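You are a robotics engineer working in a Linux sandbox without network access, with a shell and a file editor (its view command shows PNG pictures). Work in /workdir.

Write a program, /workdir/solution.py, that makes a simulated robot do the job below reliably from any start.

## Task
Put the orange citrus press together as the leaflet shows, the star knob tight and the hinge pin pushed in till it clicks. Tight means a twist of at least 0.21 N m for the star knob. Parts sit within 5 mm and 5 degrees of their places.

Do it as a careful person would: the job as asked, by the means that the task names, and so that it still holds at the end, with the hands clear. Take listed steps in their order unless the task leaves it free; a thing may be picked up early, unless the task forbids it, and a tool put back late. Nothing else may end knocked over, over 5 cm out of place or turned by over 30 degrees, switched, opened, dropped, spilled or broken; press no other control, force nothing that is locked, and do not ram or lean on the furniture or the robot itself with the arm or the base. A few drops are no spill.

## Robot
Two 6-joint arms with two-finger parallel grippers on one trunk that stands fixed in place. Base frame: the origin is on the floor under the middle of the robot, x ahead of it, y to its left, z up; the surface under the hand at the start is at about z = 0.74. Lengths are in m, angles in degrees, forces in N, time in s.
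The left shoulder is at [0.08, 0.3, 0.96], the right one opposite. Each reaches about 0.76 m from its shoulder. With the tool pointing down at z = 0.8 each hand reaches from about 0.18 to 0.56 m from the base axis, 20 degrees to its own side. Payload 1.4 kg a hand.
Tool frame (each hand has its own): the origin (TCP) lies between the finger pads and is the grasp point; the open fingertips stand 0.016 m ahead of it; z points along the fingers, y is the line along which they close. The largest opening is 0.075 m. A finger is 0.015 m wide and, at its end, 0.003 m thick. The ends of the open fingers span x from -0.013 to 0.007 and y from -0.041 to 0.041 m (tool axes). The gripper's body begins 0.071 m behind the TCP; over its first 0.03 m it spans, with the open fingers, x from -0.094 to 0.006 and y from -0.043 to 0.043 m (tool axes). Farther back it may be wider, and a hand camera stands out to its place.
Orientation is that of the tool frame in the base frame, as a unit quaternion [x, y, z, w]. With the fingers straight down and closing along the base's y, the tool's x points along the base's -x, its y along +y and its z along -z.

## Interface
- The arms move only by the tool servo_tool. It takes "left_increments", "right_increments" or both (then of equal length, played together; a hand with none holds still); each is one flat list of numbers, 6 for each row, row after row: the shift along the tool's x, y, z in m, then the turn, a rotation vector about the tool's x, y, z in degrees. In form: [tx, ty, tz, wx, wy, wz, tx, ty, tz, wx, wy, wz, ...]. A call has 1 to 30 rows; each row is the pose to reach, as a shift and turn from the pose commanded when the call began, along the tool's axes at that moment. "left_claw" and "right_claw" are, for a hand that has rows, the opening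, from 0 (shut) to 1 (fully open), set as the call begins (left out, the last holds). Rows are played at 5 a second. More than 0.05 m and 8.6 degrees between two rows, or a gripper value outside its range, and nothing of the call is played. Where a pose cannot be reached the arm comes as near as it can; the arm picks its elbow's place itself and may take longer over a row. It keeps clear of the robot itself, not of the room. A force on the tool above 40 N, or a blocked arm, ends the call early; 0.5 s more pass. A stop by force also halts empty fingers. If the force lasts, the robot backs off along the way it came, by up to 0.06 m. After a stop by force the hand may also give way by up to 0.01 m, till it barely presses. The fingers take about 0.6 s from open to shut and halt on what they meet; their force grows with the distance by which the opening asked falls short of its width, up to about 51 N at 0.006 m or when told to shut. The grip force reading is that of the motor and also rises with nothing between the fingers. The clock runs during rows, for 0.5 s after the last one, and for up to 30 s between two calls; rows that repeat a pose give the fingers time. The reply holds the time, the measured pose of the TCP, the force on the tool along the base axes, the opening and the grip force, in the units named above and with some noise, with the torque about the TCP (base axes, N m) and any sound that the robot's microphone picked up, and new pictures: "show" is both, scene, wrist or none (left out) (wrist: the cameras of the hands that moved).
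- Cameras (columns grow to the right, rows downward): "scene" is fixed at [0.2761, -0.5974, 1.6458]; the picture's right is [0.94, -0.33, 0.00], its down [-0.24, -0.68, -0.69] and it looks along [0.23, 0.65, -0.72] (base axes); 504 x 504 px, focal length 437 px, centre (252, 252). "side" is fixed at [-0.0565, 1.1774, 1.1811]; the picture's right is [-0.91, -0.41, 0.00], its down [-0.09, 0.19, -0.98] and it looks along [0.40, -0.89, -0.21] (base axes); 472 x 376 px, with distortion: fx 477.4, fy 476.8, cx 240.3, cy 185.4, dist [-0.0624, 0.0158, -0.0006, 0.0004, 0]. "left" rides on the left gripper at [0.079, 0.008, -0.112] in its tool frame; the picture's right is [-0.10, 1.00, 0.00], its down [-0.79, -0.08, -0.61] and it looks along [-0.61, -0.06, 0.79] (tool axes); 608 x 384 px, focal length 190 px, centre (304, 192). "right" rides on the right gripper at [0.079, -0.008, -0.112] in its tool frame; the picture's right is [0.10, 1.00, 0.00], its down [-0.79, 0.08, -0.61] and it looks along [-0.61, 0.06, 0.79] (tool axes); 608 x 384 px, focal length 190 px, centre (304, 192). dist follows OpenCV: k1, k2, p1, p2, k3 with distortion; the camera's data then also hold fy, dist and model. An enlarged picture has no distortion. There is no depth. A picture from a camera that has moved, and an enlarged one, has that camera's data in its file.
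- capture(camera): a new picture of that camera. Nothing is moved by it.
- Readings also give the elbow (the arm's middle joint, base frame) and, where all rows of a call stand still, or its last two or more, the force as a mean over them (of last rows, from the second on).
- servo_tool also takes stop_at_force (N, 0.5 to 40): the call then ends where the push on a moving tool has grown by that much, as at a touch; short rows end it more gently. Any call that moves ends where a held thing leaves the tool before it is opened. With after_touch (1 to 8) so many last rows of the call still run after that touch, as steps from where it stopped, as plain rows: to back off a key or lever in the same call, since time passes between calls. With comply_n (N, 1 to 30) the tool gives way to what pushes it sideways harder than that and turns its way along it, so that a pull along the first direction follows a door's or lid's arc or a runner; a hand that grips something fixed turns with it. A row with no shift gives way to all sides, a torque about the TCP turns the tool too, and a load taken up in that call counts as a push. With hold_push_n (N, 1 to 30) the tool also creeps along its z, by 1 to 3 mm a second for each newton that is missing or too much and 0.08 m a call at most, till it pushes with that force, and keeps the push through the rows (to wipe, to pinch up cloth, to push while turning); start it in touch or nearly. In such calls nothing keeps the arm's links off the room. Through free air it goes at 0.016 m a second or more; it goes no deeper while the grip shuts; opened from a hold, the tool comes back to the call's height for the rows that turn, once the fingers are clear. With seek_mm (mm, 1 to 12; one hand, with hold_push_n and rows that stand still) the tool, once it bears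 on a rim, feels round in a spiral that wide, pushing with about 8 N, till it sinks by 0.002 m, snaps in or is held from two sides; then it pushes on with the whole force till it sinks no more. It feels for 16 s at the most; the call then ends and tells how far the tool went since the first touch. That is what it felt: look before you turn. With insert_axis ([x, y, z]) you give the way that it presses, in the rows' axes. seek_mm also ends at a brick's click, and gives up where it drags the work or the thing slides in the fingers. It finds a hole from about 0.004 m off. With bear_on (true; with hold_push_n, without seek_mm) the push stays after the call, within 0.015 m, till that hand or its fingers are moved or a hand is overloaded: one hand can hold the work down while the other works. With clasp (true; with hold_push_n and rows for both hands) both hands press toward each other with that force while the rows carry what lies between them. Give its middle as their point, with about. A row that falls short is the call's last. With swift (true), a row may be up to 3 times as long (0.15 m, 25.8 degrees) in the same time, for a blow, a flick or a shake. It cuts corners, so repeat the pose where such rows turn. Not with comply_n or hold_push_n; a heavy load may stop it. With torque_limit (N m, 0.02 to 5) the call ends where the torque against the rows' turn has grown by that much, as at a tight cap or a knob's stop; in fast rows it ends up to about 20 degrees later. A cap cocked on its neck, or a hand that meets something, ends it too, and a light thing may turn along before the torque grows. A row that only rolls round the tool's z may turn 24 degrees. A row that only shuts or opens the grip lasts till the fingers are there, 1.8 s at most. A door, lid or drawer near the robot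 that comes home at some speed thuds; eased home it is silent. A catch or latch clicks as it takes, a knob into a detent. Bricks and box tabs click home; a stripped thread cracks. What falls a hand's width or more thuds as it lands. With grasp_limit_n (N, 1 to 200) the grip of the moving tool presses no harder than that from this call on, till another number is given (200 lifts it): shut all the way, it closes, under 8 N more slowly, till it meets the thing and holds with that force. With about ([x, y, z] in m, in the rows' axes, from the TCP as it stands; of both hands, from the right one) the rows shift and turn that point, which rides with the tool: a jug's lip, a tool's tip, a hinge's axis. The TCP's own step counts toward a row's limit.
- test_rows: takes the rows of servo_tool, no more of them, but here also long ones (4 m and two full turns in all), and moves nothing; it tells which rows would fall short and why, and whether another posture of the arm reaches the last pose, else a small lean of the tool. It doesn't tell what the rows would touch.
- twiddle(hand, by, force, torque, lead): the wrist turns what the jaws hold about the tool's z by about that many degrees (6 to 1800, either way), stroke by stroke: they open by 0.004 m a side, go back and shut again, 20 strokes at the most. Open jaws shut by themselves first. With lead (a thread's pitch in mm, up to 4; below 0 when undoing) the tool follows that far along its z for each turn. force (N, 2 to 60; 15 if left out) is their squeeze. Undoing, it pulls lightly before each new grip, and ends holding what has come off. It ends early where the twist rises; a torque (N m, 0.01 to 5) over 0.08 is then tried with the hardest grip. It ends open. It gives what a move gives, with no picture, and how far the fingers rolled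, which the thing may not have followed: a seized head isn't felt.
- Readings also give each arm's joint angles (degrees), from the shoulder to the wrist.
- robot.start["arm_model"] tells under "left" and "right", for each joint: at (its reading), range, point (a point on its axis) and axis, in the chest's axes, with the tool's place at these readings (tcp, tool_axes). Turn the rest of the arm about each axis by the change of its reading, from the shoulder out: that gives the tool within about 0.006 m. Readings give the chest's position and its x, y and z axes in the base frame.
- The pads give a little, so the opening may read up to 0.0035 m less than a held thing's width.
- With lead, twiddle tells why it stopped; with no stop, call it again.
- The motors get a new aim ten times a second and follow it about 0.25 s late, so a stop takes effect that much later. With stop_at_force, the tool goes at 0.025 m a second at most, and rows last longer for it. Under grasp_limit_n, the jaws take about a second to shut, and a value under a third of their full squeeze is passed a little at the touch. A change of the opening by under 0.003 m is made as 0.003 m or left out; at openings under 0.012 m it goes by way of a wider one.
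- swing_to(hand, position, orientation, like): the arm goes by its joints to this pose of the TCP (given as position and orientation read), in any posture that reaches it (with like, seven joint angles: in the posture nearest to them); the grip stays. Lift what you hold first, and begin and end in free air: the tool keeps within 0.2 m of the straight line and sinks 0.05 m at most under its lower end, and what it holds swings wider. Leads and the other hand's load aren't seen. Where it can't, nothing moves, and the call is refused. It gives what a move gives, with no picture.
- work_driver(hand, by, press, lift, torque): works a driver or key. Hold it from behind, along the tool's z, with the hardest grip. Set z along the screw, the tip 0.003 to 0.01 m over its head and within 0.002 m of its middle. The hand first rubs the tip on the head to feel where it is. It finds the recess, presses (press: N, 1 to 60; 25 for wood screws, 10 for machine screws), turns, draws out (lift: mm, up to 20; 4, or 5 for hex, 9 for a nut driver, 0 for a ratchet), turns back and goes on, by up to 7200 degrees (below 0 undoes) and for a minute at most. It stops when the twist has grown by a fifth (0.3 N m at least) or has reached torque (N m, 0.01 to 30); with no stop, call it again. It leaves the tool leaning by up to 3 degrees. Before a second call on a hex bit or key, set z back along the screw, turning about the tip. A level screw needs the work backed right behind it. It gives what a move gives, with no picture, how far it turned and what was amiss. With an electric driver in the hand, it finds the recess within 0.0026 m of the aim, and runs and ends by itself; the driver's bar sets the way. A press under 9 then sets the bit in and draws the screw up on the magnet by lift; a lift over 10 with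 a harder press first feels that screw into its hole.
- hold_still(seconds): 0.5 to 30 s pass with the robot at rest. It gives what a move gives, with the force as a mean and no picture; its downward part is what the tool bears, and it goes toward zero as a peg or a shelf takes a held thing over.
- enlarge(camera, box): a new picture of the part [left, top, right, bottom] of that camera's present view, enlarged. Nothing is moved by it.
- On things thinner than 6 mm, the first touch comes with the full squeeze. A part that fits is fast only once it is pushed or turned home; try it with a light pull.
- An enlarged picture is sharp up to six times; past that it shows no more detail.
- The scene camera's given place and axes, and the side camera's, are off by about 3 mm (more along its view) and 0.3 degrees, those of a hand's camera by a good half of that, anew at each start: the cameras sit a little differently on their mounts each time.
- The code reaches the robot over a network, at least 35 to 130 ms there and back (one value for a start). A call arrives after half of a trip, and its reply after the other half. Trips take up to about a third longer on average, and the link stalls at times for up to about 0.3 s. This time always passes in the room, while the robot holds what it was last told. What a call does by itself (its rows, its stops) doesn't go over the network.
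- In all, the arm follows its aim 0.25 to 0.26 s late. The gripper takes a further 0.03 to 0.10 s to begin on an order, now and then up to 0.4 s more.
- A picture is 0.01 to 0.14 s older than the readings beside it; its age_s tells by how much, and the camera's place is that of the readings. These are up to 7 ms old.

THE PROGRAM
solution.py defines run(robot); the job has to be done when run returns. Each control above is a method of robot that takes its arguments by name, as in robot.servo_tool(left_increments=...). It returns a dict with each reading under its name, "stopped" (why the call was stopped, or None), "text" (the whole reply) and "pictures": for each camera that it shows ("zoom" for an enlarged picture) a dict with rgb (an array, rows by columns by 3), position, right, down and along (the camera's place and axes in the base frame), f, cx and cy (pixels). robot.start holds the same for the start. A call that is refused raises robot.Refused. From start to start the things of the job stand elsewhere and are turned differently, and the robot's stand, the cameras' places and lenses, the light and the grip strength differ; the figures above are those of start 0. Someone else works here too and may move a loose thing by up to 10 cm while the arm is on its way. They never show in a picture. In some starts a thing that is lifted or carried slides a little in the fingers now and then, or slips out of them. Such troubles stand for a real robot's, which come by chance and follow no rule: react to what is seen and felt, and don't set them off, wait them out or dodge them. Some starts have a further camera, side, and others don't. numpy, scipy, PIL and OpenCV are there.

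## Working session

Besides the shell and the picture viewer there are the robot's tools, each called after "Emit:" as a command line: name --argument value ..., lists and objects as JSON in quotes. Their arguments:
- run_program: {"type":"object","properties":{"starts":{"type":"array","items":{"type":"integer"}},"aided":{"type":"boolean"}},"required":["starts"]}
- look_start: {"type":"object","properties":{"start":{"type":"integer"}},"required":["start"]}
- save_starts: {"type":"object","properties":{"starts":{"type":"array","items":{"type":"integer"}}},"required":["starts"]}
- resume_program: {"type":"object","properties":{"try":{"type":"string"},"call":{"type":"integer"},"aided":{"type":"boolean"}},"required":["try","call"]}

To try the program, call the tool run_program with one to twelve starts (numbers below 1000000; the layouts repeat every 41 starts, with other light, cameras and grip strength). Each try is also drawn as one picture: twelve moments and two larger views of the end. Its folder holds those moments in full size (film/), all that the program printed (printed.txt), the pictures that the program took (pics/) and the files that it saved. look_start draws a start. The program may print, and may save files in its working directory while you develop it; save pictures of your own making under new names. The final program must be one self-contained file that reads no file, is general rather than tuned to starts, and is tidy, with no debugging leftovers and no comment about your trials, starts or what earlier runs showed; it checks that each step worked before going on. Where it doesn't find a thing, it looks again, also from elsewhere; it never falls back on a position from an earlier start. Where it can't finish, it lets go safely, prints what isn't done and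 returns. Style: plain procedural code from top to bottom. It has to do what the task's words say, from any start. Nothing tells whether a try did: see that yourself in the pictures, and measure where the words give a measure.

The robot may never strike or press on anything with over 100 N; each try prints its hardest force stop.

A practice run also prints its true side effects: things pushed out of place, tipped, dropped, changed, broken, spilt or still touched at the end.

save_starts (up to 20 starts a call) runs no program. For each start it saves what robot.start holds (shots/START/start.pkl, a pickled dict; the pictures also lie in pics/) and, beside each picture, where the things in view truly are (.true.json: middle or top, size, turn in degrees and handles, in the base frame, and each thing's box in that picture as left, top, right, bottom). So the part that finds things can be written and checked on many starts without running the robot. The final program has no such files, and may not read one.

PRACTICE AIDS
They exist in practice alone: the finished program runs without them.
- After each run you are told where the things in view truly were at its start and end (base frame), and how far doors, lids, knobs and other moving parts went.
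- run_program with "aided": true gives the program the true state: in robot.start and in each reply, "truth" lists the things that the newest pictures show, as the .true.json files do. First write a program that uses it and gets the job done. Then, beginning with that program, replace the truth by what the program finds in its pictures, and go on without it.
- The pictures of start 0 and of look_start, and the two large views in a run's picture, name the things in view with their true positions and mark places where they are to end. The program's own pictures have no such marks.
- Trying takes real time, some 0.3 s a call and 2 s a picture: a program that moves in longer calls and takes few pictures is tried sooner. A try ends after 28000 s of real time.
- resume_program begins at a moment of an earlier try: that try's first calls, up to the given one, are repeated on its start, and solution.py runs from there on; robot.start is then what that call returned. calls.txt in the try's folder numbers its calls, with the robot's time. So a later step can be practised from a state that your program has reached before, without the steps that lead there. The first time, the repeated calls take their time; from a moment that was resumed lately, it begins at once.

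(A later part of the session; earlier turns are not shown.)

```bash
cd /workdir; cat src/h_plan.py
```

```text
# ---------------------------------------------------------------- room to move

TRUNK_FRONT, TRUNK_TOP = 0.162, 0.867


def obstacles(*without):
    """The surfaces of all parts that are neither held nor named."""
    points = [apply(where(name), SURFACE[name]) for name in PARTS
              if known(name) and name not in without and world['on'][name] not in HANDS]
    return cKDTree(np.vstack(points + [[0, 0, 0]]))


def over_board(points, margin=0.0):
    if not known('board'):
        return np.ones(np.shape(points)[:-1], bool)
    local = apply(inv(where('board')), points)
    return (np.abs(local[..., :2]) < MESH['board']['V'].max(0)[:2] + margin).all(-1)


def floor_at(points):
    return np.where(over_board(points), BOARD_TOP, TABLE)


def fixed_gaps(P):
    """How far points are from the table, the board and the robot's trunk."""
    trunk = np.hypot(np.maximum(P[..., 0] - TRUNK_FRONT, 0), np.maximum(P[..., 2] - TRUNK_TOP, 0))
    posts = np.hypot(np.hypot(P[..., 0] - 0.06, np.abs(P[..., 1]) - 0.3), np.maximum(P[..., 2] - 1.0, 0)) - 0.065
    return np.minimum(P[..., 2] - np.where(over_board(P, 0.004), BOARD_TOP, TABLE), np.minimum(trunk, posts))


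def gripper_at(tools, width):
    points, side, margin = GRIPPER
    across = np.reshape(width, (-1, 1, 1)) / 2 * side[:, None] * tools[:, None, :3, 1]
    return carried(tools, points) + across, margin


def gaps(hand, tools, width, tree, load=None, far=0.02):
    """For each tool pose, the least gap (up to far) between the arm, with its load, and anything else."""
    def least(P, margin):
        near = tree.query(P, distance_upper_bound=far + np.max(margin))[0]
        return (np.minimum(near, fixed_gaps(P)) - margin).min(1)

    motor = carried(tools, np.array([(-0.044, 0, -0.1), (-0.044, 0, -0.14)]))
    links = np.concatenate([arm_links(hand, arm_joints(hand, tools)[0])[:, 4:], motor], 1)
    found = np.minimum(least(*gripper_at(tools, width)), least(links, 0.048))
    if load is not None:
        found = np.minimum(found, least(carried(tools, load), 0.001))
    return np.minimum(found, far)


def room(hand, tools):
    """Degrees left to the nearest joint limit, allowing for the joints' errors."""
    q = arm_joints(hand, tools)[0]
    return np.minimum(arm_joints(hand, tools)[1], joint_room(q - np.degrees(world['value'][hand + ' joints'])))


# ---------------------------------------------------------------- grasps

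def pinch(point, width, leans, depths=(2, 5, 8), about=('z', 0), fitting=(), middle=-3.0, cost=0.0):
    """Grasps across a point of a part (mm), closing along its y turned by about, leaning by each of leans.

    A positive lean lowers the hand's camera. The leans in fitting are those at which the part may be fitted."""
    grasps = []
    for lean in leans:
        for depth in depths:
            x = middle + 5 * np.sin(np.radians(lean))
            T = shift(*np.array(point) / 1000) @ turn(*about) @ turn('y', 180 - lean) @ shift(-x / 1000, 0, -depth / 1000)
            grasps.append(dict(T=T, width=width / 1000, fits=lean in fitting,
                               cost=cost + 0.06 * depth + 0.5 * (wrap(lean, 180) / 60) ** 2))
    return grasps


def straddle(frame, width, leans, low, top, fitting=(), cost=0.0):
    """Grasps of a wall that runs along a frame's x: the fingers reach down to low (mm), centred below its top."""
    grasps = []
    for lean in leans:
        P = GRIPPER[0][GRIPPER[1] == 1] @ rot('y', 180 - lean).T
        rise = low / 1000 - P[:, 2].min()
        x = P[P[:, 2] + rise < top / 1000, 0]
        grasps.append(dict(T=frame @ shift(-(x.min() + x.max()) / 2, 0, rise) @ turn('y', 180 - lean),
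                           width=width / 1000, fits=lean in fitting, cost=cost + 0.4 + 0.5 * (lean / 60) ** 2))
    return grasps


def grasps_of(name):
    """The grasps of a part in which the open fingers are clear of it."""
    every, some, flipped = range(-180, 180, 15), range(-60, 61, 10), ('z', 180)
    if name == 'stand':
        grasps = [g for k in range(4) for g in pinch((0, 0, 183), 19.6, range(-30, 51, 10), (2,), ('z', 90 * k),
                                                     range(-30, 51), cost=0.4 * (1 - k % 2))]
    elif name == 'ring':
        grasps = (pinch((29, 0, 21.5), 13.6, (0,), (8,), fitting=(0,)) + pinch((30, 0, 21.5), 13.6, (4,), (8,), fitting=(4,))
                  + pinch((-2, 0, 20), 33, every, (2, 8)) + pinch((-2, 0, 20), 33, every, (2, 8), flipped))
        for a in range(-135, 136, 45):
            for side in (90, -90):
                wall = shift(0.085) @ turn('z', a) @ shift(0.044) @ turn('z', side)
                grasps += straddle(wall, 11, some, 2.5, 11.6, cost=0.3)
    elif name == 'funnel':
        leans = range(-40, 71, 5)
        grasps = [g for side in (0.0445, -0.0445) for g in straddle(shift(0, side), 5, leans, 38, 50, leans)]
        grasps += pinch((0, 0, 4.5), 31.2, range(90, 271, 15), (6, 10), cost=0.3)
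    elif name == 'cone':
        grasps = straddle(np.eye(4), 49, range(-45, 61, 5), 4.8, 14, range(-30, 51))
        for about in (('z', 0), flipped):
            grasps += [dict(g, T=turn('x', 90) @ g['T']) for g in pinch((0, 1.5, 37), 1.5, some, (11,), about, cost=0.5)]
    elif name == 'head':
        grasps = (pinch((-1, 0, 21), 33, range(-180, 180, 10), (2, 6), fitting=(0, 10, 20, 30))
                  + pinch((-1, 0, 21), 33, every, (2, 6), flipped))
        for side in (90, -90):
            grasps += pinch((-1, 0, 18), 36, every, (2, 6), ('x', side), cost=0.2)
    elif name == 'knob':
        grasps = (pinch((0, 0, 15), 29, (0,), (4,), fitting=(0,), middle=0.0, cost=-0.2) + pinch((0, 0, 15), 29, every, (4, 8))
                  + pinch((0, 0, 15), 31.8, every, (4, 8), ('z', 30), cost=0.3))
    elif name == 'lever':
        grasps = pinch((75, 0, 0), 11.2, range(-90, 91, 10), (4,), fitting=(0, 10, 20))
        for about in (('z', 0), flipped):
            grasps += pinch((108, 0, 0), 11.2, every, (4,), about, cost=0.2)
        for a in range(0, 360, 15):
            grasps += pinch((144, 0, 0), 21, range(-45, 46, 15), (4, 8), ('x', a), cost=0.6)
        grasps += [dict(g, T=shift(0.144) @ turn('z', 180) @ shift(-0.144) @ g['T']) for g in grasps[-336:]]
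    else:
        grasps = (pinch((-14, 0, 0), 22, some, (8.5, 10.5), flipped, (-10, 0))
                  + pinch((-11, 0, 0), 22, range(-90, 91, 10), (8.5, 10.5)))
    tools, widths = np.array([g['T'] for g in grasps]), np.array([open_for(g) for g in grasps])
    tree, clear = cKDTree(SURFACE[name]), np.ones(len(grasps), bool)
    for width in (widths, widths - 0.008):
        P, margin = gripper_at(tools, width)
        clear &= (tree.query(P, distance_upper_bound=0.02)[0] - margin).min(1) > 0.0017
    return [g for g, ok in zip(grasps, clear) if ok]


def open_for(grasp):
    return min(grasp['width'] + 0.02, 0.075)


def stand_off(name):
    """From a grasp to where the hand waits before it and goes after it."""
    return shift(-0.04, 0, -0.005) if name == 'stand' else shift(0, 0, -0.03 if name == 'knob' else -0.045)


# ---------------------------------------------------------------- which hand takes a part, how, and where to

LIFT = 0.03


def hold_costs(hand, name, poses, grasps, tree, entry=None):
    """For each pose of a part and each grasp: its cost (inf if it can't be done) and the best symmetric turn."""
    G, width = np.array([g['T'] for g in grasps]), np.array([open_for(g) for g in grasps])
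    tools = poses[:, None, None] @ SYMMETRY[name][None, None] @ G[None, :, None]
    along = LIFT * UP if entry is None else entry
    stages = np.stack([tools, tools @ stand_off(name), moved(tools, along / 2), moved(tools, along)])
    spare = room(hand, stages).min(0)
    tips = stages[0] @ np.array([[0.007, -0.013], [0, 0], [0.016, 0.016], [1, 1]])
    ok = (spare > 1.5) & (tips[..., 2, :].min(-1) > TABLE)
    if entry is not None:
        ok &= np.array([g['fits'] for g in grasps])[:, None]
        width = width - 0.008
    cost = np.where(ok, 2 * np.exp(-spare / 5) + np.exp(-spare / 30), np.inf)
    # Of a round part's many turns, only the handiest few are checked for collisions.
    cost[cost > np.sort(cost, -1)[..., min(5, cost.shape[-1] - 1), None]] = np.inf
    k = np.nonzero(np.isfinite(cost))
    for stage in stages[:2] if entry is None else stages:
        gap_left = gaps(hand, stage[k], width[k[1]], tree, far=0.008) if len(k[0]) else np.zeros(0)
        cost[k] += np.where(gap_left > 0.0009, 0.5 * (1 - gap_left / 0.008) ** 2, np.inf)
        k = np.nonzero(np.isfinite(cost))
    return cost.min(-1) + [g['cost'] for g in grasps], cost.argmin(-1)


def free_spots(name, tree, rests, count):
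    """Poses on the board where a part could be put down for another grasp."""
    dice = np.random.default_rng(len(world['tried']))
    board = where('board') if known('board') else shift(0.45, -0.08, TABLE)
    spots = []
    for _ in range(40 * count):
        at = apply(board, [*dice.uniform(-1, 1, 2) * (0.125, 0.155), 0])
        T = shift(*at[:2], BOARD_TOP) @ turn('z', dice.uniform(0, 360)) @ rest_pose(name, rests[len(spots) % len(rests)])
        P = apply(T, MESH[name]['shell'])
        feet = P[P[:, 2] < BOARD_TOP + 0.008]
        if over_board(feet, -0.004).all() and tree.query(P, distance_upper_bound=0.02)[0].min() > 0.012:
            spots.append(T)
            if len(spots) == count:
                break
    return np.array(spots).reshape(-1, 4, 4)


def choose_carry(name):
    """The first carry of the cheapest way to a part's place: hand, grasp, tool pose, and the spot to put it down
    (None if it goes straight to its place). None if there is no way."""
    grasps, tree = grasps_of(name), obstacles(name)
    here, goal = where(name)[None], (where('stand') @ PLACE[name])[None]
    entry = where('stand')[:3, :3] @ ENTRY[name]

    def costs(poses, entry=None):
        found = [hold_costs(hand, name, poses, grasps, tree, entry) for hand in HANDS]
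        return np.hstack([f[0] for f in found]), np.hstack([f[1] for f in found])

    (first, turns), last = costs(here), costs(goal, entry)[0]
    for tried_name, tried_hand, T in world['tried']:
        if tried_name == name:
            like = [np.exp(-gap(T, g['T'])[1] / 20 - gap(T, g['T'])[0] / 0.03) for g in grasps]
            first[0].reshape(2, -1)[HANDS.index(tried_hand)] += 0.7 * np.array(like)
    total, spots = (first + last)[0], [None] * first.shape[1]
    for rests, count in ((RESTS[name][:1], 50), (RESTS[name][:3], 90)):
        if total.min() < 5 or (count > 50 and np.isfinite(total.min())):
            break
        between = free_spots(name, tree, rests, count)
        if not len(between):
            continue
        there = costs(between)[0]
        onward = (there + last).min(1)
        onward = np.minimum(onward, np.array([((there + row).min(1) + onward).min() for row in there]) + 2.5)
        ways = first + there + onward[:, None] + 2
        better = ways.min(0) < total
        spots = [between[ways[:, k].argmin()] if better[k] else spots[k] for k in range(len(total))]
        total = np.minimum(total, ways.min(0))
    k = total.argmin()
    world['cost'] = total[k]
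    if not np.isfinite(total[k]):
        return None
    world['value'][name] = world['value'][name] @ SYMMETRY[name][turns[0, k]]
    world['P'][SLOT[name]] = np.kron(np.eye(2), SYMMETRY[name][turns[0, k]][:3, :3].T) @ world['P'][SLOT[name]]
    world['P'][:, SLOT[name]] = world['P'][:, SLOT[name]] @ np.kron(np.eye(2), SYMMETRY[name][turns[0, k]][:3, :3])
    return HANDS[k // len(grasps)], grasps[k % len(grasps)], spots[k]


def handiest(hand, name, T, entry):
    """Of the poses that look like T, the one to which the hand best brings the part that it holds."""
    poses = T @ SYMMETRY[name]
    tools = poses @ inv(world['value'][name])
    tree, worth = obstacles(), np.inf
    for stage in (tools, moved(tools, entry), tools @ stand_off(name)):
        clear = gaps(hand, stage, opening(hand) + 0.01, tree, far=0.012)
        worth = np.minimum(worth, np.minimum(room(hand, stage), 30) - 3000 * (0.012 - clear))
    return poses[worth.argmax()]


# ---------------------------------------------------------------- the stand's own place

STAND_MIDDLE = 0.058


def stand_spot(yaw):
    """The stand at that yaw, beside the board and as near to the robot as the board is."""
    board = where('board')
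    foot = apply(turn('z', yaw), stand_foot(0, 0) / 1000)
    front = np.clip(apply(board, [-0.15, 0.09, 0])[0], 0.295, 0.34)
    foot = foot + [front - 0.033 - foot[:, 0].min(), 0, 0]
    wide = np.ptp(foot[:, 1])
    short = 0.18 + np.clip((0.2 - wide) / 2, 0.01, 0.036) - apply(inv(board), foot)[:, 1].min()
    return shift(foot[0, 0] - (rot('z', yaw) @ stand_foot(0, 0)[0])[0] / 1000, short / board[1, 1], TABLE) @ turn('z', yaw)


def stand_path(A, B, by, n=13):
    """Upright poses from A to B, turning by that many degrees about the middle of the base."""
    a, b = apply(A, [STAND_MIDDLE, 0, 0]), apply(B, [STAND_MIDDLE, 0, 0])
    return np.array([shift(*(a + s * (b - a))) @ turn('z', yaw_of(A) + s * by) @ shift(-STAND_MIDDLE)
                     for s in np.linspace(0, 1, n)])


def stand_carries(A, B, grasps):
    """The cheapest carry of the stand from A to B by the left hand: cost, grasp and turn."""
    G = np.array([g['T'] for g in grasps])
    ends = room('left', np.array([A, B])[:, None] @ G @ stand_off('stand')).min(0)
    best = (np.inf, None, 0)
    short = wrap(yaw_of(B) - yaw_of(A))
    for by in (short, short - np.copysign(360, short)):
        tools = moved(stand_path(A, B, by)[:, None] @ G, STAND_LIFT * UP)
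        roll = arm_joints('left', tools)[0][..., 5]
        spare = np.minimum(room('left', tools).min(0), ends) - 1000 * (np.abs(np.diff(roll, axis=0)).max(0) > 90)
        cost = np.where(spare > 2.5, 2 * np.exp(-np.maximum(spare, 0) / 5) + [g['cost'] for g in grasps], np.inf)
        if cost.min() + abs(by) / 200 < best[0]:
            best = (cost.min() + abs(by) / 200, grasps[cost.argmin()], by)
    return best


STAND_LIFT = 0.022


def choose_stand_carry():
    """The first carry of the cheapest way to the stand's place: grasp, the pose it ends at, and its turn."""
    grasps, here, goal = grasps_of('stand'), where('stand'), stand_spot(0)
    cost, grasp, by = stand_carries(here, goal, grasps)
    best = (cost, grasp, goal, by)
    for yaw in range(-165, 181, 15):
        spot = stand_spot(yaw)
        cost, grasp, by = stand_carries(here, spot, grasps)
        cost += 1.5 + 2 * np.sin(np.radians(yaw)) ** 2 + min(stand_carries(spot, goal, grasps)[0], 10 + abs(yaw) / 10)
        if cost < best[0]:
            best = (cost, grasp, spot, by)
    world['cost'] = best[0]
    return best[1:] if np.isfinite(best[0]) else None
```

```bash
cd /workdir; cat src/i_move.py src/j_steps.py src/y_debug.py src/z_aided.py
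```

```text
# ---------------------------------------------------------------- moving

PARKED = {'left': np.array([125.0, -10, 110, 75, 0, 0]), 'right': np.array([-125.0, -10, 110, 75, 0, 0])}


class Trouble(Exception):
    """Something went otherwise than planned; the step is to be begun again."""


def servo(hand, readings, width=None, **options):
    """One call: the hand goes through these readings, counted from where it reads now."""
    steps = inv(world['reading'][hand]) @ np.array(readings)
    options[hand + '_increments'] = [float(v) for D in steps for v in (*D[:3, 3], *rotvec(D))]
    if width is not None:
        options[hand + '_claw'] = float(np.clip(width / 0.075, 0, 1))
    return note(world['robot'].servo_tool(**options))


def follow(hand, path, pace=1.0, width=None, **options):
    """Goes through a list of true poses, easing in and out. At pace 1 a row is 35 mm or 7 degrees at most.

    Tells whether it got to the end without a stop."""
    path = [world['reading'][hand]] + [reading_for(hand, T) for T in path]
    along = np.cumsum([0] + [max(np.array(gap(A, B)) / (0.035, 7)) / pace + 1e-9 for A, B in zip(path, path[1:])])
    count = int(np.ceil(along[-1] + min(2, along[-1])))
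    marks = np.cumsum(np.minimum(1, np.minimum(np.arange(1, count + 1), np.arange(count, 0, -1)) / 2.5))
    marks = np.interp(marks / marks[-1] * along[-1], along, np.arange(len(path)))
    rows = [blend(path[k], path[k + 1], s - k) for s in marks for k in [min(int(s), len(path) - 2)]]
    for first in range(0, len(rows), 30):
        distance, angle = gap(world['reading'][hand], rows[first])
        if distance > 0.12 or angle > 25:
            return False
        n = int(max(distance / 0.04, angle / 7.5))
        chunk = [blend(world['reading'][hand], rows[first], (k + 1) / (n + 1)) for k in range(n)] + rows[first:first + 30]
        for part in (chunk[:n], chunk[n:]):
            if part and servo(hand, part, width, **options)['stopped']:
                return False
    return True


def glide(hand, T, pace=0.4, width=None, **options):
    return follow(hand, [blend(where(hand), T, s) for s in (0.25, 0.5, 0.75, 1)], pace, width, **options)


def settle(hand, T, within=0.0008, times=3):
    """Corrects the hand's pose, since the soft joints come to rest a little off."""
    for _ in range(times):
        distance, angle = gap(where(hand), T)
        if distance < within and angle < 800 * within:
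            return True
        glide(hand, T, 0.3)
    return gap(where(hand), T)[0] < 2 * within


def grip(hand, width):
    for _ in range(2):
        servo(hand, [world['reading'][hand]] * 3, width)
        if width == 0 or abs(opening(hand) - width) < 0.004:
            break
    return opening(hand)


def load_of(hand):
    name = held_by(hand)
    return None if name is None else apply(world['value'][name], MESH[name]['shell'])


def find_path(hand, goal, width):
    """Tool poses to the goal, straight in the joints or by way of higher postures, that keep clear of everything."""
    tree, load = obstacles(), load_of(hand)
    start, end = arm_joints(hand, np.array([where(hand), goal]))[0]
    at_ends = gaps(hand, np.array([where(hand), goal]), width, tree, load) - 0.002
    dice = np.random.default_rng(0)
    ways = [[start, end]]
    for size in np.repeat(np.geomspace(4, 45, 12), 30):
        vias = []
        for s in ([dice.uniform(0, 1)], [dice.uniform(0, 0.25), dice.uniform(0.75, 1)])[dice.integers(2)]:
            q = start + s * (end - start) + size * dice.normal(size=6) * (0.4, 0.3, 0.3, 0.5, 0.3, 0.3)
            q += size * dice.uniform(0, 1) * np.array([0, -1, 0, 1, 0, 0])
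            vias.append(np.clip(q, JOINT_LOW + (4, 40, 20, 4, 4, 4), JOINT_HIGH - (4, 4, 25, 4, 4, 4)))
        ways.append([start, *vias, end])
    best, best_lack = None, np.inf
    for way in ways:
        q = np.vstack([np.linspace(a, b, int(np.abs((b - a) * (1, 1, 1, 0.6, 0.6, 0.5)).max() / 2) + 2)[1:]
                       for a, b in zip(way, way[1:])])
        tools = np.array([arm_pose(hand, x) for x in q])
        went = np.cumsum(np.linalg.norm(np.diff(tools[:, :3, 3], axis=0, prepend=where(hand)[None, :3, 3]), axis=1))
        wanted = np.minimum(0.02, np.minimum(at_ends[0] + 0.15 * went, at_ends[1] + 0.15 * (went[-1] - went)))
        for some in (slice(None, None, 5), slice(None)):
            lack = (wanted[some] - gaps(hand, tools[some], width, tree, load)).max()
            if lack >= best_lack:
                break
        else:
            best, best_lack = tools, lack
            if lack <= 0:
                break
    return best if best_lack < 0.008 else None


def travel(hand, goal, width=None):
    """Brings the hand to a pose through free air."""
    path = find_path(hand, goal, max(opening(hand), width or 0))
    if path is None:
        raise Trouble('there is no clear way for the ' + hand + ' arm')
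    if not follow(hand, path, 0.8 if held_by(hand) else 1.0, width):
        raise Trouble('the ' + hand + ' arm was stopped on its way')


def park(hand):
    """Swings an idle arm out of the other's way and out of the scene camera's view."""
    if abs(world['joints'][hand][0] - PARKED[hand][0]) > 10:
        travel(hand, arm_pose(hand, PARKED[hand]))


def other(hand):
    return HANDS[1 - HANDS.index(hand)]


# ---------------------------------------------------------------- taking and putting down

SLIDE = spread((0.003, 0.001, 0.003), (2, 7, 2))


def lying(name, T):
    """How surely a part that was put down at T lies there."""
    if name == 'stand':
        return in_axes_of(T, spread((0.005, 0.005, 0.0004), (0.12, 0.12, 3)))
    return in_axes_of(T, spread((0.004, 0.004, 0.002), (3, 3, 6)))


def look_at(hand, name, unless=None):
    return measure(photograph(hand, corners(name), 0.015), name, unless)


def look_at_held(hand, name):
    """Measures how a part sits in the fingers."""
    doubt(name, in_axes_of(world['value'][name], SLIDE / 50))
    return look_at(hand, name, in_axes_of(world['value'][name], SLIDE))


def check_held(hand, name, grasp):
    if opening(hand) < max(grasp['width'] - 0.008, 0.0004):
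        forget(name)
        raise Trouble('the ' + TITLE[name] + ' is not in the fingers')


def take(hand, name, grasp):
    """Looks at a part from close by and shuts the fingers on it."""
    park(other(hand))
    world['tried'].append((name, hand, grasp['T']))
    planned = where(name)
    travel(hand, planned @ grasp['T'] @ stand_off(name), open_for(grasp))
    for _ in range(3):
        if not look_at(hand, name, lying(name, where(name))):
            forget(name)
            raise Trouble('the ' + TITLE[name] + ' is not where it was')
        waiting = where(name) @ grasp['T'] @ stand_off(name)
        if gap(where(hand), waiting)[0] < 0.004 and gap(where(hand), waiting)[1] < 3:
            break
        glide(hand, waiting)
    tool = where(name) @ grasp['T']
    if not glide(hand, tool @ blend(np.eye(4), stand_off(name), 0.1), 0.35, stop_at_force=20):
        glide(hand, tool @ stand_off(name))
        raise Trouble('the fingers met something on the way to the ' + TITLE[name])
    settle(hand, tool, 0.001, 2)
    seat = inv(where(hand)) @ where(name)
    grip(hand, 0)
    # The jaws centre the part and square it up; along the fingers it stays as it was met.
    off = offset_of(grasp['T'], inv(seat)) * (1, 0, 1, 0, 1, 0)
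    seat = inv(nudge(grasp['T'], off))
    believe(name, seat, in_axes_of(seat, spread((0.0012, 0.0008, 0.0012), (1, 2, 1.5))), hand)
    check_held(hand, name, grasp)


def let_go(hand, name, grasp):
    grip(hand, min(opening(hand) + 0.012, 0.075))


def lift(hand, name, grasp):
    glide(hand, moved(where(hand), LIFT * UP))
    check_held(hand, name, grasp)
    if not look_at_held(hand, name):
        print('in-hand look failed', name)


def put_down(hand, name, grasp, spot):
    """Puts a part on the board, for another grasp."""
    spot = handiest(hand, name, spot, LIFT * UP)
    travel(hand, moved(spot, LIFT * UP) @ inv(world['value'][name]))
    check_held(hand, name, grasp)
    look_at_held(hand, name)
    settle(hand, moved(spot, 0.012 * UP) @ inv(world['value'][name]), 0.002, 1)
    glide(hand, spot @ inv(world['value'][name]), 0.15, stop_at_force=12)
    let_go(hand, name, grasp)
    believe(name, spot, lying(name, spot))
    glide(hand, where(hand) @ stand_off(name))
    if not look_at(hand, name, lying(name, spot)):
        forget(name)


def move_stand():
    choice = choose_stand_carry()
    if choice is None:
        raise Trouble('the stand is out of reach')
    grasp, spot, by = choice
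    start = where('stand')
    take('left', 'stand', grasp)
    seat = world['value']['stand']
    by += wrap(yaw_of(start) - yaw_of(where('stand')))
    path = moved(stand_path(where('stand'), spot, by) @ inv(seat), STAND_LIFT * UP)
    glide('left', path[0], 0.2)
    settle('left', path[0], 0.003, 2)
    look_at_held('left', 'stand')
    follow('left', path, 0.5)
    check_held('left', 'stand', grasp)
    look_at_held('left', 'stand')
    settle('left', moved(spot, 0.01 * UP) @ inv(world['value']['stand']), 0.002, 2)
    glide('left', moved(spot, -0.003 * UP) @ inv(world['value']['stand']), 0.1)
    grip('left', open_for(grasp))
    believe('stand', spot, lying('stand', spot))
    glide('left', spot @ grasp['T'] @ stand_off('stand'))
    if not look_at('left', 'stand', lying('stand', spot)):
        forget('stand')


# ---------------------------------------------------------------- fitting

def line_up(hand, name, place, entry):
    """Brings a held part to the start of its way in, looking at it and at the stand."""
    def tool(extra=0.0):
        return where('stand') @ shift(*(entry + extra * unit(entry))) @ place @ inv(world['value'][name])

    travel(hand, tool(0.006))
    for _ in range(3):
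        focus = np.vstack([corners(name), apply(where('stand') @ place, MESH[name]['shell'])])
        view = photograph(hand, focus, 0.02)
        doubt(name, in_axes_of(world['value'][name], SLIDE / 50))
        measure(view, name, in_axes_of(world['value'][name], SLIDE))
        for part in PARTS[:PARTS.index(name)]:
            measure(view, part)
        distance, angle = gap(where(hand), tool())
        settle(hand, tool())
        if distance < 0.002 and angle < 1:
            break


def fit(hand, name, grasp):
    entry = np.array(ENTRY[name], float)
    place = inv(where('stand')) @ handiest(hand, name, where('stand') @ PLACE[name], where('stand')[:3, :3] @ entry)
    line_up(hand, name, place, entry)
    check_held(hand, name, grasp)
    home = where('stand') @ place @ inv(world['value'][name])
    glide(hand, home, 0.15, stop_at_force=15)
    print(name, 'short by', np.round(1000 * (inv(where('stand') @ place) @ where(name))[:3, 3], 1))
    let_go(hand, name, grasp)
    believe(name, place, spread(0.001, 1.5), 'stand')
    glide(hand, where(hand) @ stand_off(name))
    look_at(hand, name, spread(0.004, 5))


def install(name):
    for _ in range(4):
        choice = choose_carry(name)
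        if choice is None:
            raise Trouble('no hand can take the ' + TITLE[name])
        hand, grasp, spot = choice
        take(hand, name, grasp)
        lift(hand, name, grasp)
        if spot is None:
            return fit(hand, name, grasp)
        put_down(hand, name, grasp, spot)


# ================================================================ debug only
import time, pickle, traceback, copy, os
np.set_printoptions(precision=2, suppress=True, linewidth=220)
LOGF = open('log.txt', 'w', buffering=1)
DBG = dict(n=0, calls=0, truth={}, tiles=[], sheet=0)
TN = dict(ring='ring arm', head='fork head', lever='press lever', pin='hinge pin', knob='star knob', cone='reamer cone', funnel='juice funnel', stand='citrus press stand')
def log(*a): print(*a, file=LOGF)
def _centre(n):
    V = MESH[n]['V']; lo = V.min(0)
    if n in ('stand', 'cone'): lo[2] = 0
    return (V.max(0) + lo) / 2
def _err(n):
    t = DBG['truth'].get(TN.get(n))
    if t is None or not known(n): return ''
    T = where(n)
    per = dict(funnel=1e-9, cone=15, knob=60).get(n, 360)
    return 'err %s yaw %.1f' % (1000 * (apply(T, _centre(n)) - t['centre']), wrap(yaw_of(T) - t.get('yaw', 0) - (90 if n == 'pin' else 0), per))
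class _Spy:
    def __init__(s, robot):
        s.robot, s.start, s.Refused = robot, robot.start, robot.Refused
        s.got(robot.start)
    def got(s, reply):
        tr = reply.get('truth')
        if tr: DBG['truth'].update({t['name']: t for t in tr})
        for k in reply:
            if k not in DBG.setdefault('keys', set(reply)) and k not in ('pictures', 'truth') and 'joints allow' not in k and 'mean force' not in k: log('   EXTRA', k, reply[k])
        return reply
    def __getattr__(s, name):
        def call(**k):
            with open('states.pkl', 'ab') as f:
                pickle.dump((DBG['calls'], {k: v for k, v in world.items() if k not in ('robot', 'reply', 'P')}, world['P'].astype(np.float32) if name == 'servo_tool' and False else None), f)
            DBG['calls'] += 1
            return s.got(getattr(s.robot, name)(**k))
        return call
_begin = begin
def begin(robot): _begin(_Spy(robot))
_servo = servo
def servo(hand, readings, width=None, **options):
    r = _servo(hand, readings, width, **options)
    D = world['reading'][hand]; B = readings[-1]
    log('  #%d servo %s n%d %s%s t%.0f off %s %.1fdeg F%s w%.1f %s' % (DBG['calls'], hand[0], len(readings), '' if width is None else 'w=%.0f ' % (1000 * width), options or '', r['time_s'],
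        1000 * (D - B)[:3, 3], gap(D, B)[1], r[hand + '_wrist_force'], 1000 * opening(hand), r['stopped'] or ''))
    return r
def _overlay(view, name, label, col):
    img = view['rgb'][..., ::-1].copy()
    T = inv(where(view['frame'])) @ where(name)
    s = outline(view, MESH[name], T, in_front(view, name), 150)
    if s is not None:
        for u, v in project(view, apply(T, s['points'])):
            cv2.circle(img, (int(round(u * 16)), int(round(v * 16))), 18, col, -1, cv2.LINE_AA, 4)
    cv2.putText(img, label, (4, 22), 0, .7, (0, 0, 0), 4); cv2.putText(img, label, (4, 22), 0, .7, col, 2)
    return img
_measure = measure
def measure(view, name, *a, **k):
    if view is None or not known(name):
        log('  measure', name, 'no view'); return False
    T0 = inv(where(view['frame'])) @ where(name); t = time.time()
    ok = _measure(view, name, *a, **k)
    T1 = inv(where(view['frame'])) @ where(name)
    DBG['n'] += 1
    log('  m%03d #%d %s %s ok=%d score %.2f moved %s %s | %s | %.1fs' % (DBG['n'], DBG['calls'], view['frame'][:5], name, ok, world['seen'], 1000 * offset_of(T0, T1)[:3], np.degrees(offset_of(T0, T1)[3:]), _err(name), time.time() - t))
    cv2.imwrite('m%03d.jpg' % DBG['n'], _overlay(view, name, '%d %s %.2f' % (DBG['n'], name, world['seen']), (0, 255, 0) if ok else (0, 0, 255)), [1, 80])
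    return ok
def _traced(name):
    f = globals()[name]
    def g(*a, **k):
        short = [x if isinstance(x, str) else ('lean%.0f w%.0f' % (np.degrees(np.arccos(-x['T'][2, 2])), 1000 * x['width']) if isinstance(x, dict) and 'T' in x else '.') for x in a]
        log('%s(%s) #%d' % (name, ' '.join(short), DBG['calls'])); t = time.process_time()
        r = f(*a, **k)
        if name.startswith(('choose', 'find', 'search')): log('   cpu %.1fs cost %.1f' % (time.process_time() - t, world.get('cost', 0)))
        return r
    globals()[name] = g
for _n in 'take lift put_down move_stand line_up fit choose_carry choose_stand_carry park let_go find survey screw_on click_pin seated push_in'.split():
    if _n in globals(): _traced(_n)

def run(robot):
    begin(robot)
    tr = DBG['truth']
    try:
        for hand in HANDS:
            glide(hand, moved(where(hand), (1.0 - where(hand)[2, 3]) * UP))
        for n in PARTS:
            t = tr[TN[n]]; c = t['centre']
            T = shift(c[0], c[1], BOARD_TOP if n != 'stand' and c[2] - MESH[n]['V'][:, 2].ptp() / 2 > 0.744 else TABLE) if False else None
            h = np.ptp(MESH[n]['V'][:, 2]) / 2
            T = shift(c[0], c[1], TABLE if n == 'stand' else c[2] - h) @ turn('z', t['yaw'] + (90 if n == 'pin' else 30 if n == 'knob' else 0)) @ rest_pose(n, (0, 0))
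            believe(n, T, lying(n, T))
        b = [t for t in tr.values() if 'size' in t and abs(max(t['size']) - .36) < .01][0]
        believe('board', shift(*b['centre'][:2], TABLE) @ turn('z', wrap(b['yaw'], 90)), spread(.003, 1))
        for k in range(3):
            move_stand()
            if abs(yaw_of(where('stand'))) < 8 and gap(where('stand'), stand_spot(0))[0] < 0.02: break
        for n in PARTS[1:5]:
            install(n)
    except Exception:
        log(traceback.format_exc()); print(traceback.format_exc()[-300:])
    log('joints', np.degrees(world['value']['left joints']), np.degrees(world['value']['right joints']))
```

```bash
cd /workdir; cat dev.py tsearch.py fake.py sheet.py tplan.py mk.sh; ls runs; ls shots | tr '\n' ' '
```

```text
import sys,os,json,pickle,glob,time
sys.path.insert(0,'/workdir')
from mont import mont
def load(*names):
    for f in names: exec(compile(open(f'/workdir/src/{f}.py').read(),f'/workdir/src/{f}.py','exec'),globals())
load('a_base','b_mesh','c_fit','c_match','d_parts')
np.set_printoptions(precision=3,suppress=True,linewidth=200)
TN=dict(ring='ring arm',head='fork head',lever='press lever',pin='hinge pin',knob='star knob',cone='reamer cone',funnel='juice funnel',stand='citrus press stand')
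def true_pose(n,t):
    m=MESH[n]; lo=m['V'].min(0); lo[2]=0 if n in('stand','cone') else lo[2]; c=(m['V'].max(0)+lo)/2
    return pose(rot('z',t['yaw']+(90 if n=='pin' else 0)),t['centre'])@shift(*-c)
def dots(img,view,m,T,others=(),M=None,count=300,col=None):
    s=outline(view,m,T,others,count)
    if s is None: return img
    uv=project(view,apply(T,s['points']))
    if M is not None: uv=uv@M[:,:2].T+M[:,2]
    for (u,v),r,b in zip(uv,s['red'],s['bright']):
        cv2.circle(img,(int(round(u*16)),int(round(v*16))),10,col or ((0,255,0) if r else (255,255,0) if b else (255,0,255)),-1,cv2.LINE_AA,4)
    return img
def show(view,m,T,others=(),out=330):
    uv=project(view,apply(T,m['V'])); c=(uv.max(0)+uv.min(0))/2; h=(uv.max(0)-uv.min(0)).max()/2*1.1
    M=np.array([[out/2/h,0,out/2-c[0]*out/2/h],[0,out/2/h,out/2-c[1]*out/2/h]])
    return dots(cv2.warpAffine(view['rgb'][...,::-1],M,(out,out),flags=cv2.INTER_CUBIC),view,m,T,others,M)
def load_pic(path):
    j=json.load(open(path[:-4]+'.json')); j['rgb']=cv2.imread(path)[...,::-1].copy(); return j
def cov(p,a): return np.diag(np.concatenate([np.broadcast_to(p,3),np.radians(np.broadcast_to(a,3))])**2)
def rpose(r,h): return pose(Rotation.from_quat(r[h+'_orientation']).as_matrix(),r[h+'_position'])
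from dev import *
load('e_world','f_look','g_search','h_plan'); from dev import *
Tr=pickle.load(open('truth.pkl','rb')); TN['board']='parts board'
class R: pass
def cen(n):
    V=MESH[n]['V']; lo=V.min(0)
    if n in('stand','cone'): lo[2]=0
    return (V.max(0)+lo)/2
cam=sys.argv[1]; ims=[]
for s in map(int,sys.argv[2:]):
    r=R(); r.start=pickle.load(open(f'shots/{s}/start.pkl','rb')); begin(r)
    v=as_view(r.start['pictures'][cam]); v['frame']=cam+' camera'
    t=time.time(); plan=plan_view([v],AREA); out=[f'{time.time()-t:.1f}s']
    img=np.uint8(plan['rgb'][...,::-1]).copy()
    for n in ('board','stand','ring','lever','head','funnel','cone','pin','knob'):
        t=time.time(); sc,T=search([v],plan,n,RESTS[n][:2])
        tt=Tr[s].get(TN[n])
        e=1000*np.linalg.norm(apply(T,cen(n))-tt['centre']) if tt and T is not None else -1
        out.append(f"{n}:{sc:.2f}/{e:.0f}{'!' if e>15 else ''}({time.time()-t:.0f})")
        if sc>0.4:
            believe(n,T,resting(n,T)); dots(img,plan,MESH[n],inv(plan['camera'])@T,count=100)
    print(s,' '.join(out),flush=True); ims.append(img)
mont(ims[:6],3,w=530)
"""Kinematic stub: catches Python errors in the flow. usage: fake.py START"""
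import sys,os,pickle,numpy as np,json
from scipy.spatial.transform import Rotation
os.makedirs('/tmp/fk',exist_ok=True); os.chdir('/tmp/fk'); os.system('rm -f /tmp/fk/*')
G={'__name__':'sol'}; exec(compile(open('/workdir/solution.py').read(),'solution.py','exec'),G)
pose,inv,from_rotvec,gap=G['pose'],G['inv'],G['from_rotvec'],G['gap']
s=int(sys.argv[1])
class Robot:
    class Refused(Exception): pass
    def __init__(r):
        r.start=pickle.load(open(f'/workdir/shots/{s}/start.pkl','rb'))
        r.start['truth']=list(pickle.load(open('/workdir/truth.pkl','rb'))[s].values())
        r.T={h:pose(Rotation.from_quat(r.start[h+'_orientation']).as_matrix(),r.start[h+'_position']) for h in('left','right')}
        r.w=dict(left=.075,right=.075); r.t=0
        r.cam={c:pose(np.array([p['right'],p['down'],p['along']]).T,p['position']) for c,p in r.start['pictures'].items()}
        r.mount={h:inv(r.T[h])@r.cam[h] for h in r.T}
    def reply(r):
        d=dict(stopped=None,text='click',time_s=r.t)
        for h in r.T: d.update({h+'_position':r.T[h][:3,3].tolist(),h+'_orientation':Rotation.from_matrix(r.T[h][:3,:3]).as_quat().tolist(),h+'_gripper_width':r.w[h],h+'_wrist_force':[0,0,0],h+'_ft_torque':[0,0,0],h+'_gripper_force':0})
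        return d
    def servo_tool(r,**k):
        for h in r.T:
            if h+'_increments' in k:
                rows=np.array(k[h+'_increments']).reshape(-1,6); assert 1<=len(rows)<=30; prev=np.eye(4)
                for x in rows:
                    D=pose(from_rotvec(x[3:]),x[:3]); d,a=gap(prev,D); assert d<=.05 and a<=8.6,(d,a); prev=D
                r.T[h]=r.T[h]@prev; r.t+=.2*len(rows)+.5
                if h+'_claw' in k: r.w[h]=k[h+'_claw']*.075 or max(r.w[h]-.02,.002)
        return r.reply()
    def hold_still(r,**k): return r.reply()
    def twiddle(r,**k): return r.reply()
    def enlarge(r,camera,box):
        p=dict(r.start['pictures'][camera]); C=r.cam[camera] if camera=='scene' else r.T[camera]@r.mount[camera]
        z=p['rgb'].shape[1]/(box[2]-box[0])
        p.update(position=C[:3,3],right=C[:3,0],down=C[:3,1],along=C[:3,2],f=p['f']*z,cx=(p['cx']-box[0])*z,cy=(p['cy']-box[1])*z)
        return dict(pictures=dict(zoom=p))
G['best_fit']=lambda view,name,T0,S,others,tries:(T0,np.eye(6)*1e5,.8)
G['run'](Robot())
os.system('tail -%s log.txt'%(sys.argv[2] if len(sys.argv)>2 else 3))
import sys,glob
from mont import mont
d=sys.argv[1]; ns=[]
for a in sys.argv[2:]:
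    if '-' in a: x,y=map(int,a.split('-')); ns+=range(x,y+1)
    else: ns.append(int(a))
import os
fs=[f for f in (f'runs/{d}/m{n:03d}.jpg' for n in ns) if os.path.exists(f)]
c=2 if len(fs)<=4 else 3 if len(fs)<=9 else 4
mont(fs,c,w={2:608,3:480,4:400}[c])
from dev import *
import dev
load('e_world','f_look','h_plan'); from dev import *
Tr=pickle.load(open('truth.pkl','rb'))
class R: pass
def setup(s):
    r=R(); r.start=pickle.load(open(f'shots/{s}/start.pkl','rb')); begin(r)
    for n in PARTS:
        T=true_pose(n,Tr[s][TN[n]])
        fl=BOARD_TOP if n!='stand' else TABLE
        c=Tr[s][TN[n]]['centre']
        believe(n,shift(c[0],c[1],fl)@turn('z',yaw_of(T))@rest_pose(n,(0,0)),spread(.001,1))
    b=[t for k,t in Tr[s].items() if 'size' in t and abs(max(t['size'])-.36)<.01]
    if not b: return False
    y=wrap(b[0]['yaw'],90)
    believe('board',shift(*b[0]['centre'][:2],TABLE)@turn('z',y),spread(.001,1)); return True
def lean(g): return int(round(np.degrees(np.arccos(-g['T'][2,2]))))
if __name__=='__main__':
  for n in PARTS: g=grasps_of(n); print(n,len(g),sum(x['fits'] for x in g))
  for s in map(int,sys.argv[1:]):
    if not setup(s): continue
    out=[]; t=time.time()
    for k in range(4):
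        c=choose_stand_carry()
        if c is None: out.append('stand NONE'); break
        out.append(f"st({yaw_of(where('stand')):.0f}>{yaw_of(c[1]):.0f} l{lean(c[0])} {world['cost']:.1f})")
        world['value']['stand']=c[1]
        if abs(yaw_of(c[1]))<1: break
    out.append(str(where('stand')[:2,3]))
    for n in PARTS[1:]:
        for k in range(4):
            c=choose_carry(n)
            if c is None: out.append(n+' NONE'); break
            out.append(f"{n}({c[0][0]} l{lean(c[1])} {world['cost']:.1f})")
            if c[2] is None: break
            world['value'][n]=c[2]
        believe(n,PLACE[n],spread(.001,1),'stand')
    print(s,' '.join(out),'%.0fs'%(time.time()-t),flush=True)
#!/bin/bash
# usage: mk.sh [extra files...]  -> solution.py
cd /workdir/src; cat $(ls [a-w]_*.py) "$@" > ../solution.py; python3 -c "import ast;ast.parse(open('/workdir/solution.py').read())"; wc -l ../solution.py
003_start0
004_start4
005_start14
006_start1
006_start12
006_start31
006_start7
007_start4
007_start45
007_start86
008_start4
009_start1
009_start14
009_start6
009_start8
010_start1
010_start6
010_start8
0 1 10 11 12 13 14 15 16 17 18 19 2 20 21 22 23 24 25 26 27 28 29 3 30 31 32 33 34 35 36 37 38 39 4 5 6 7 8 9 
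```

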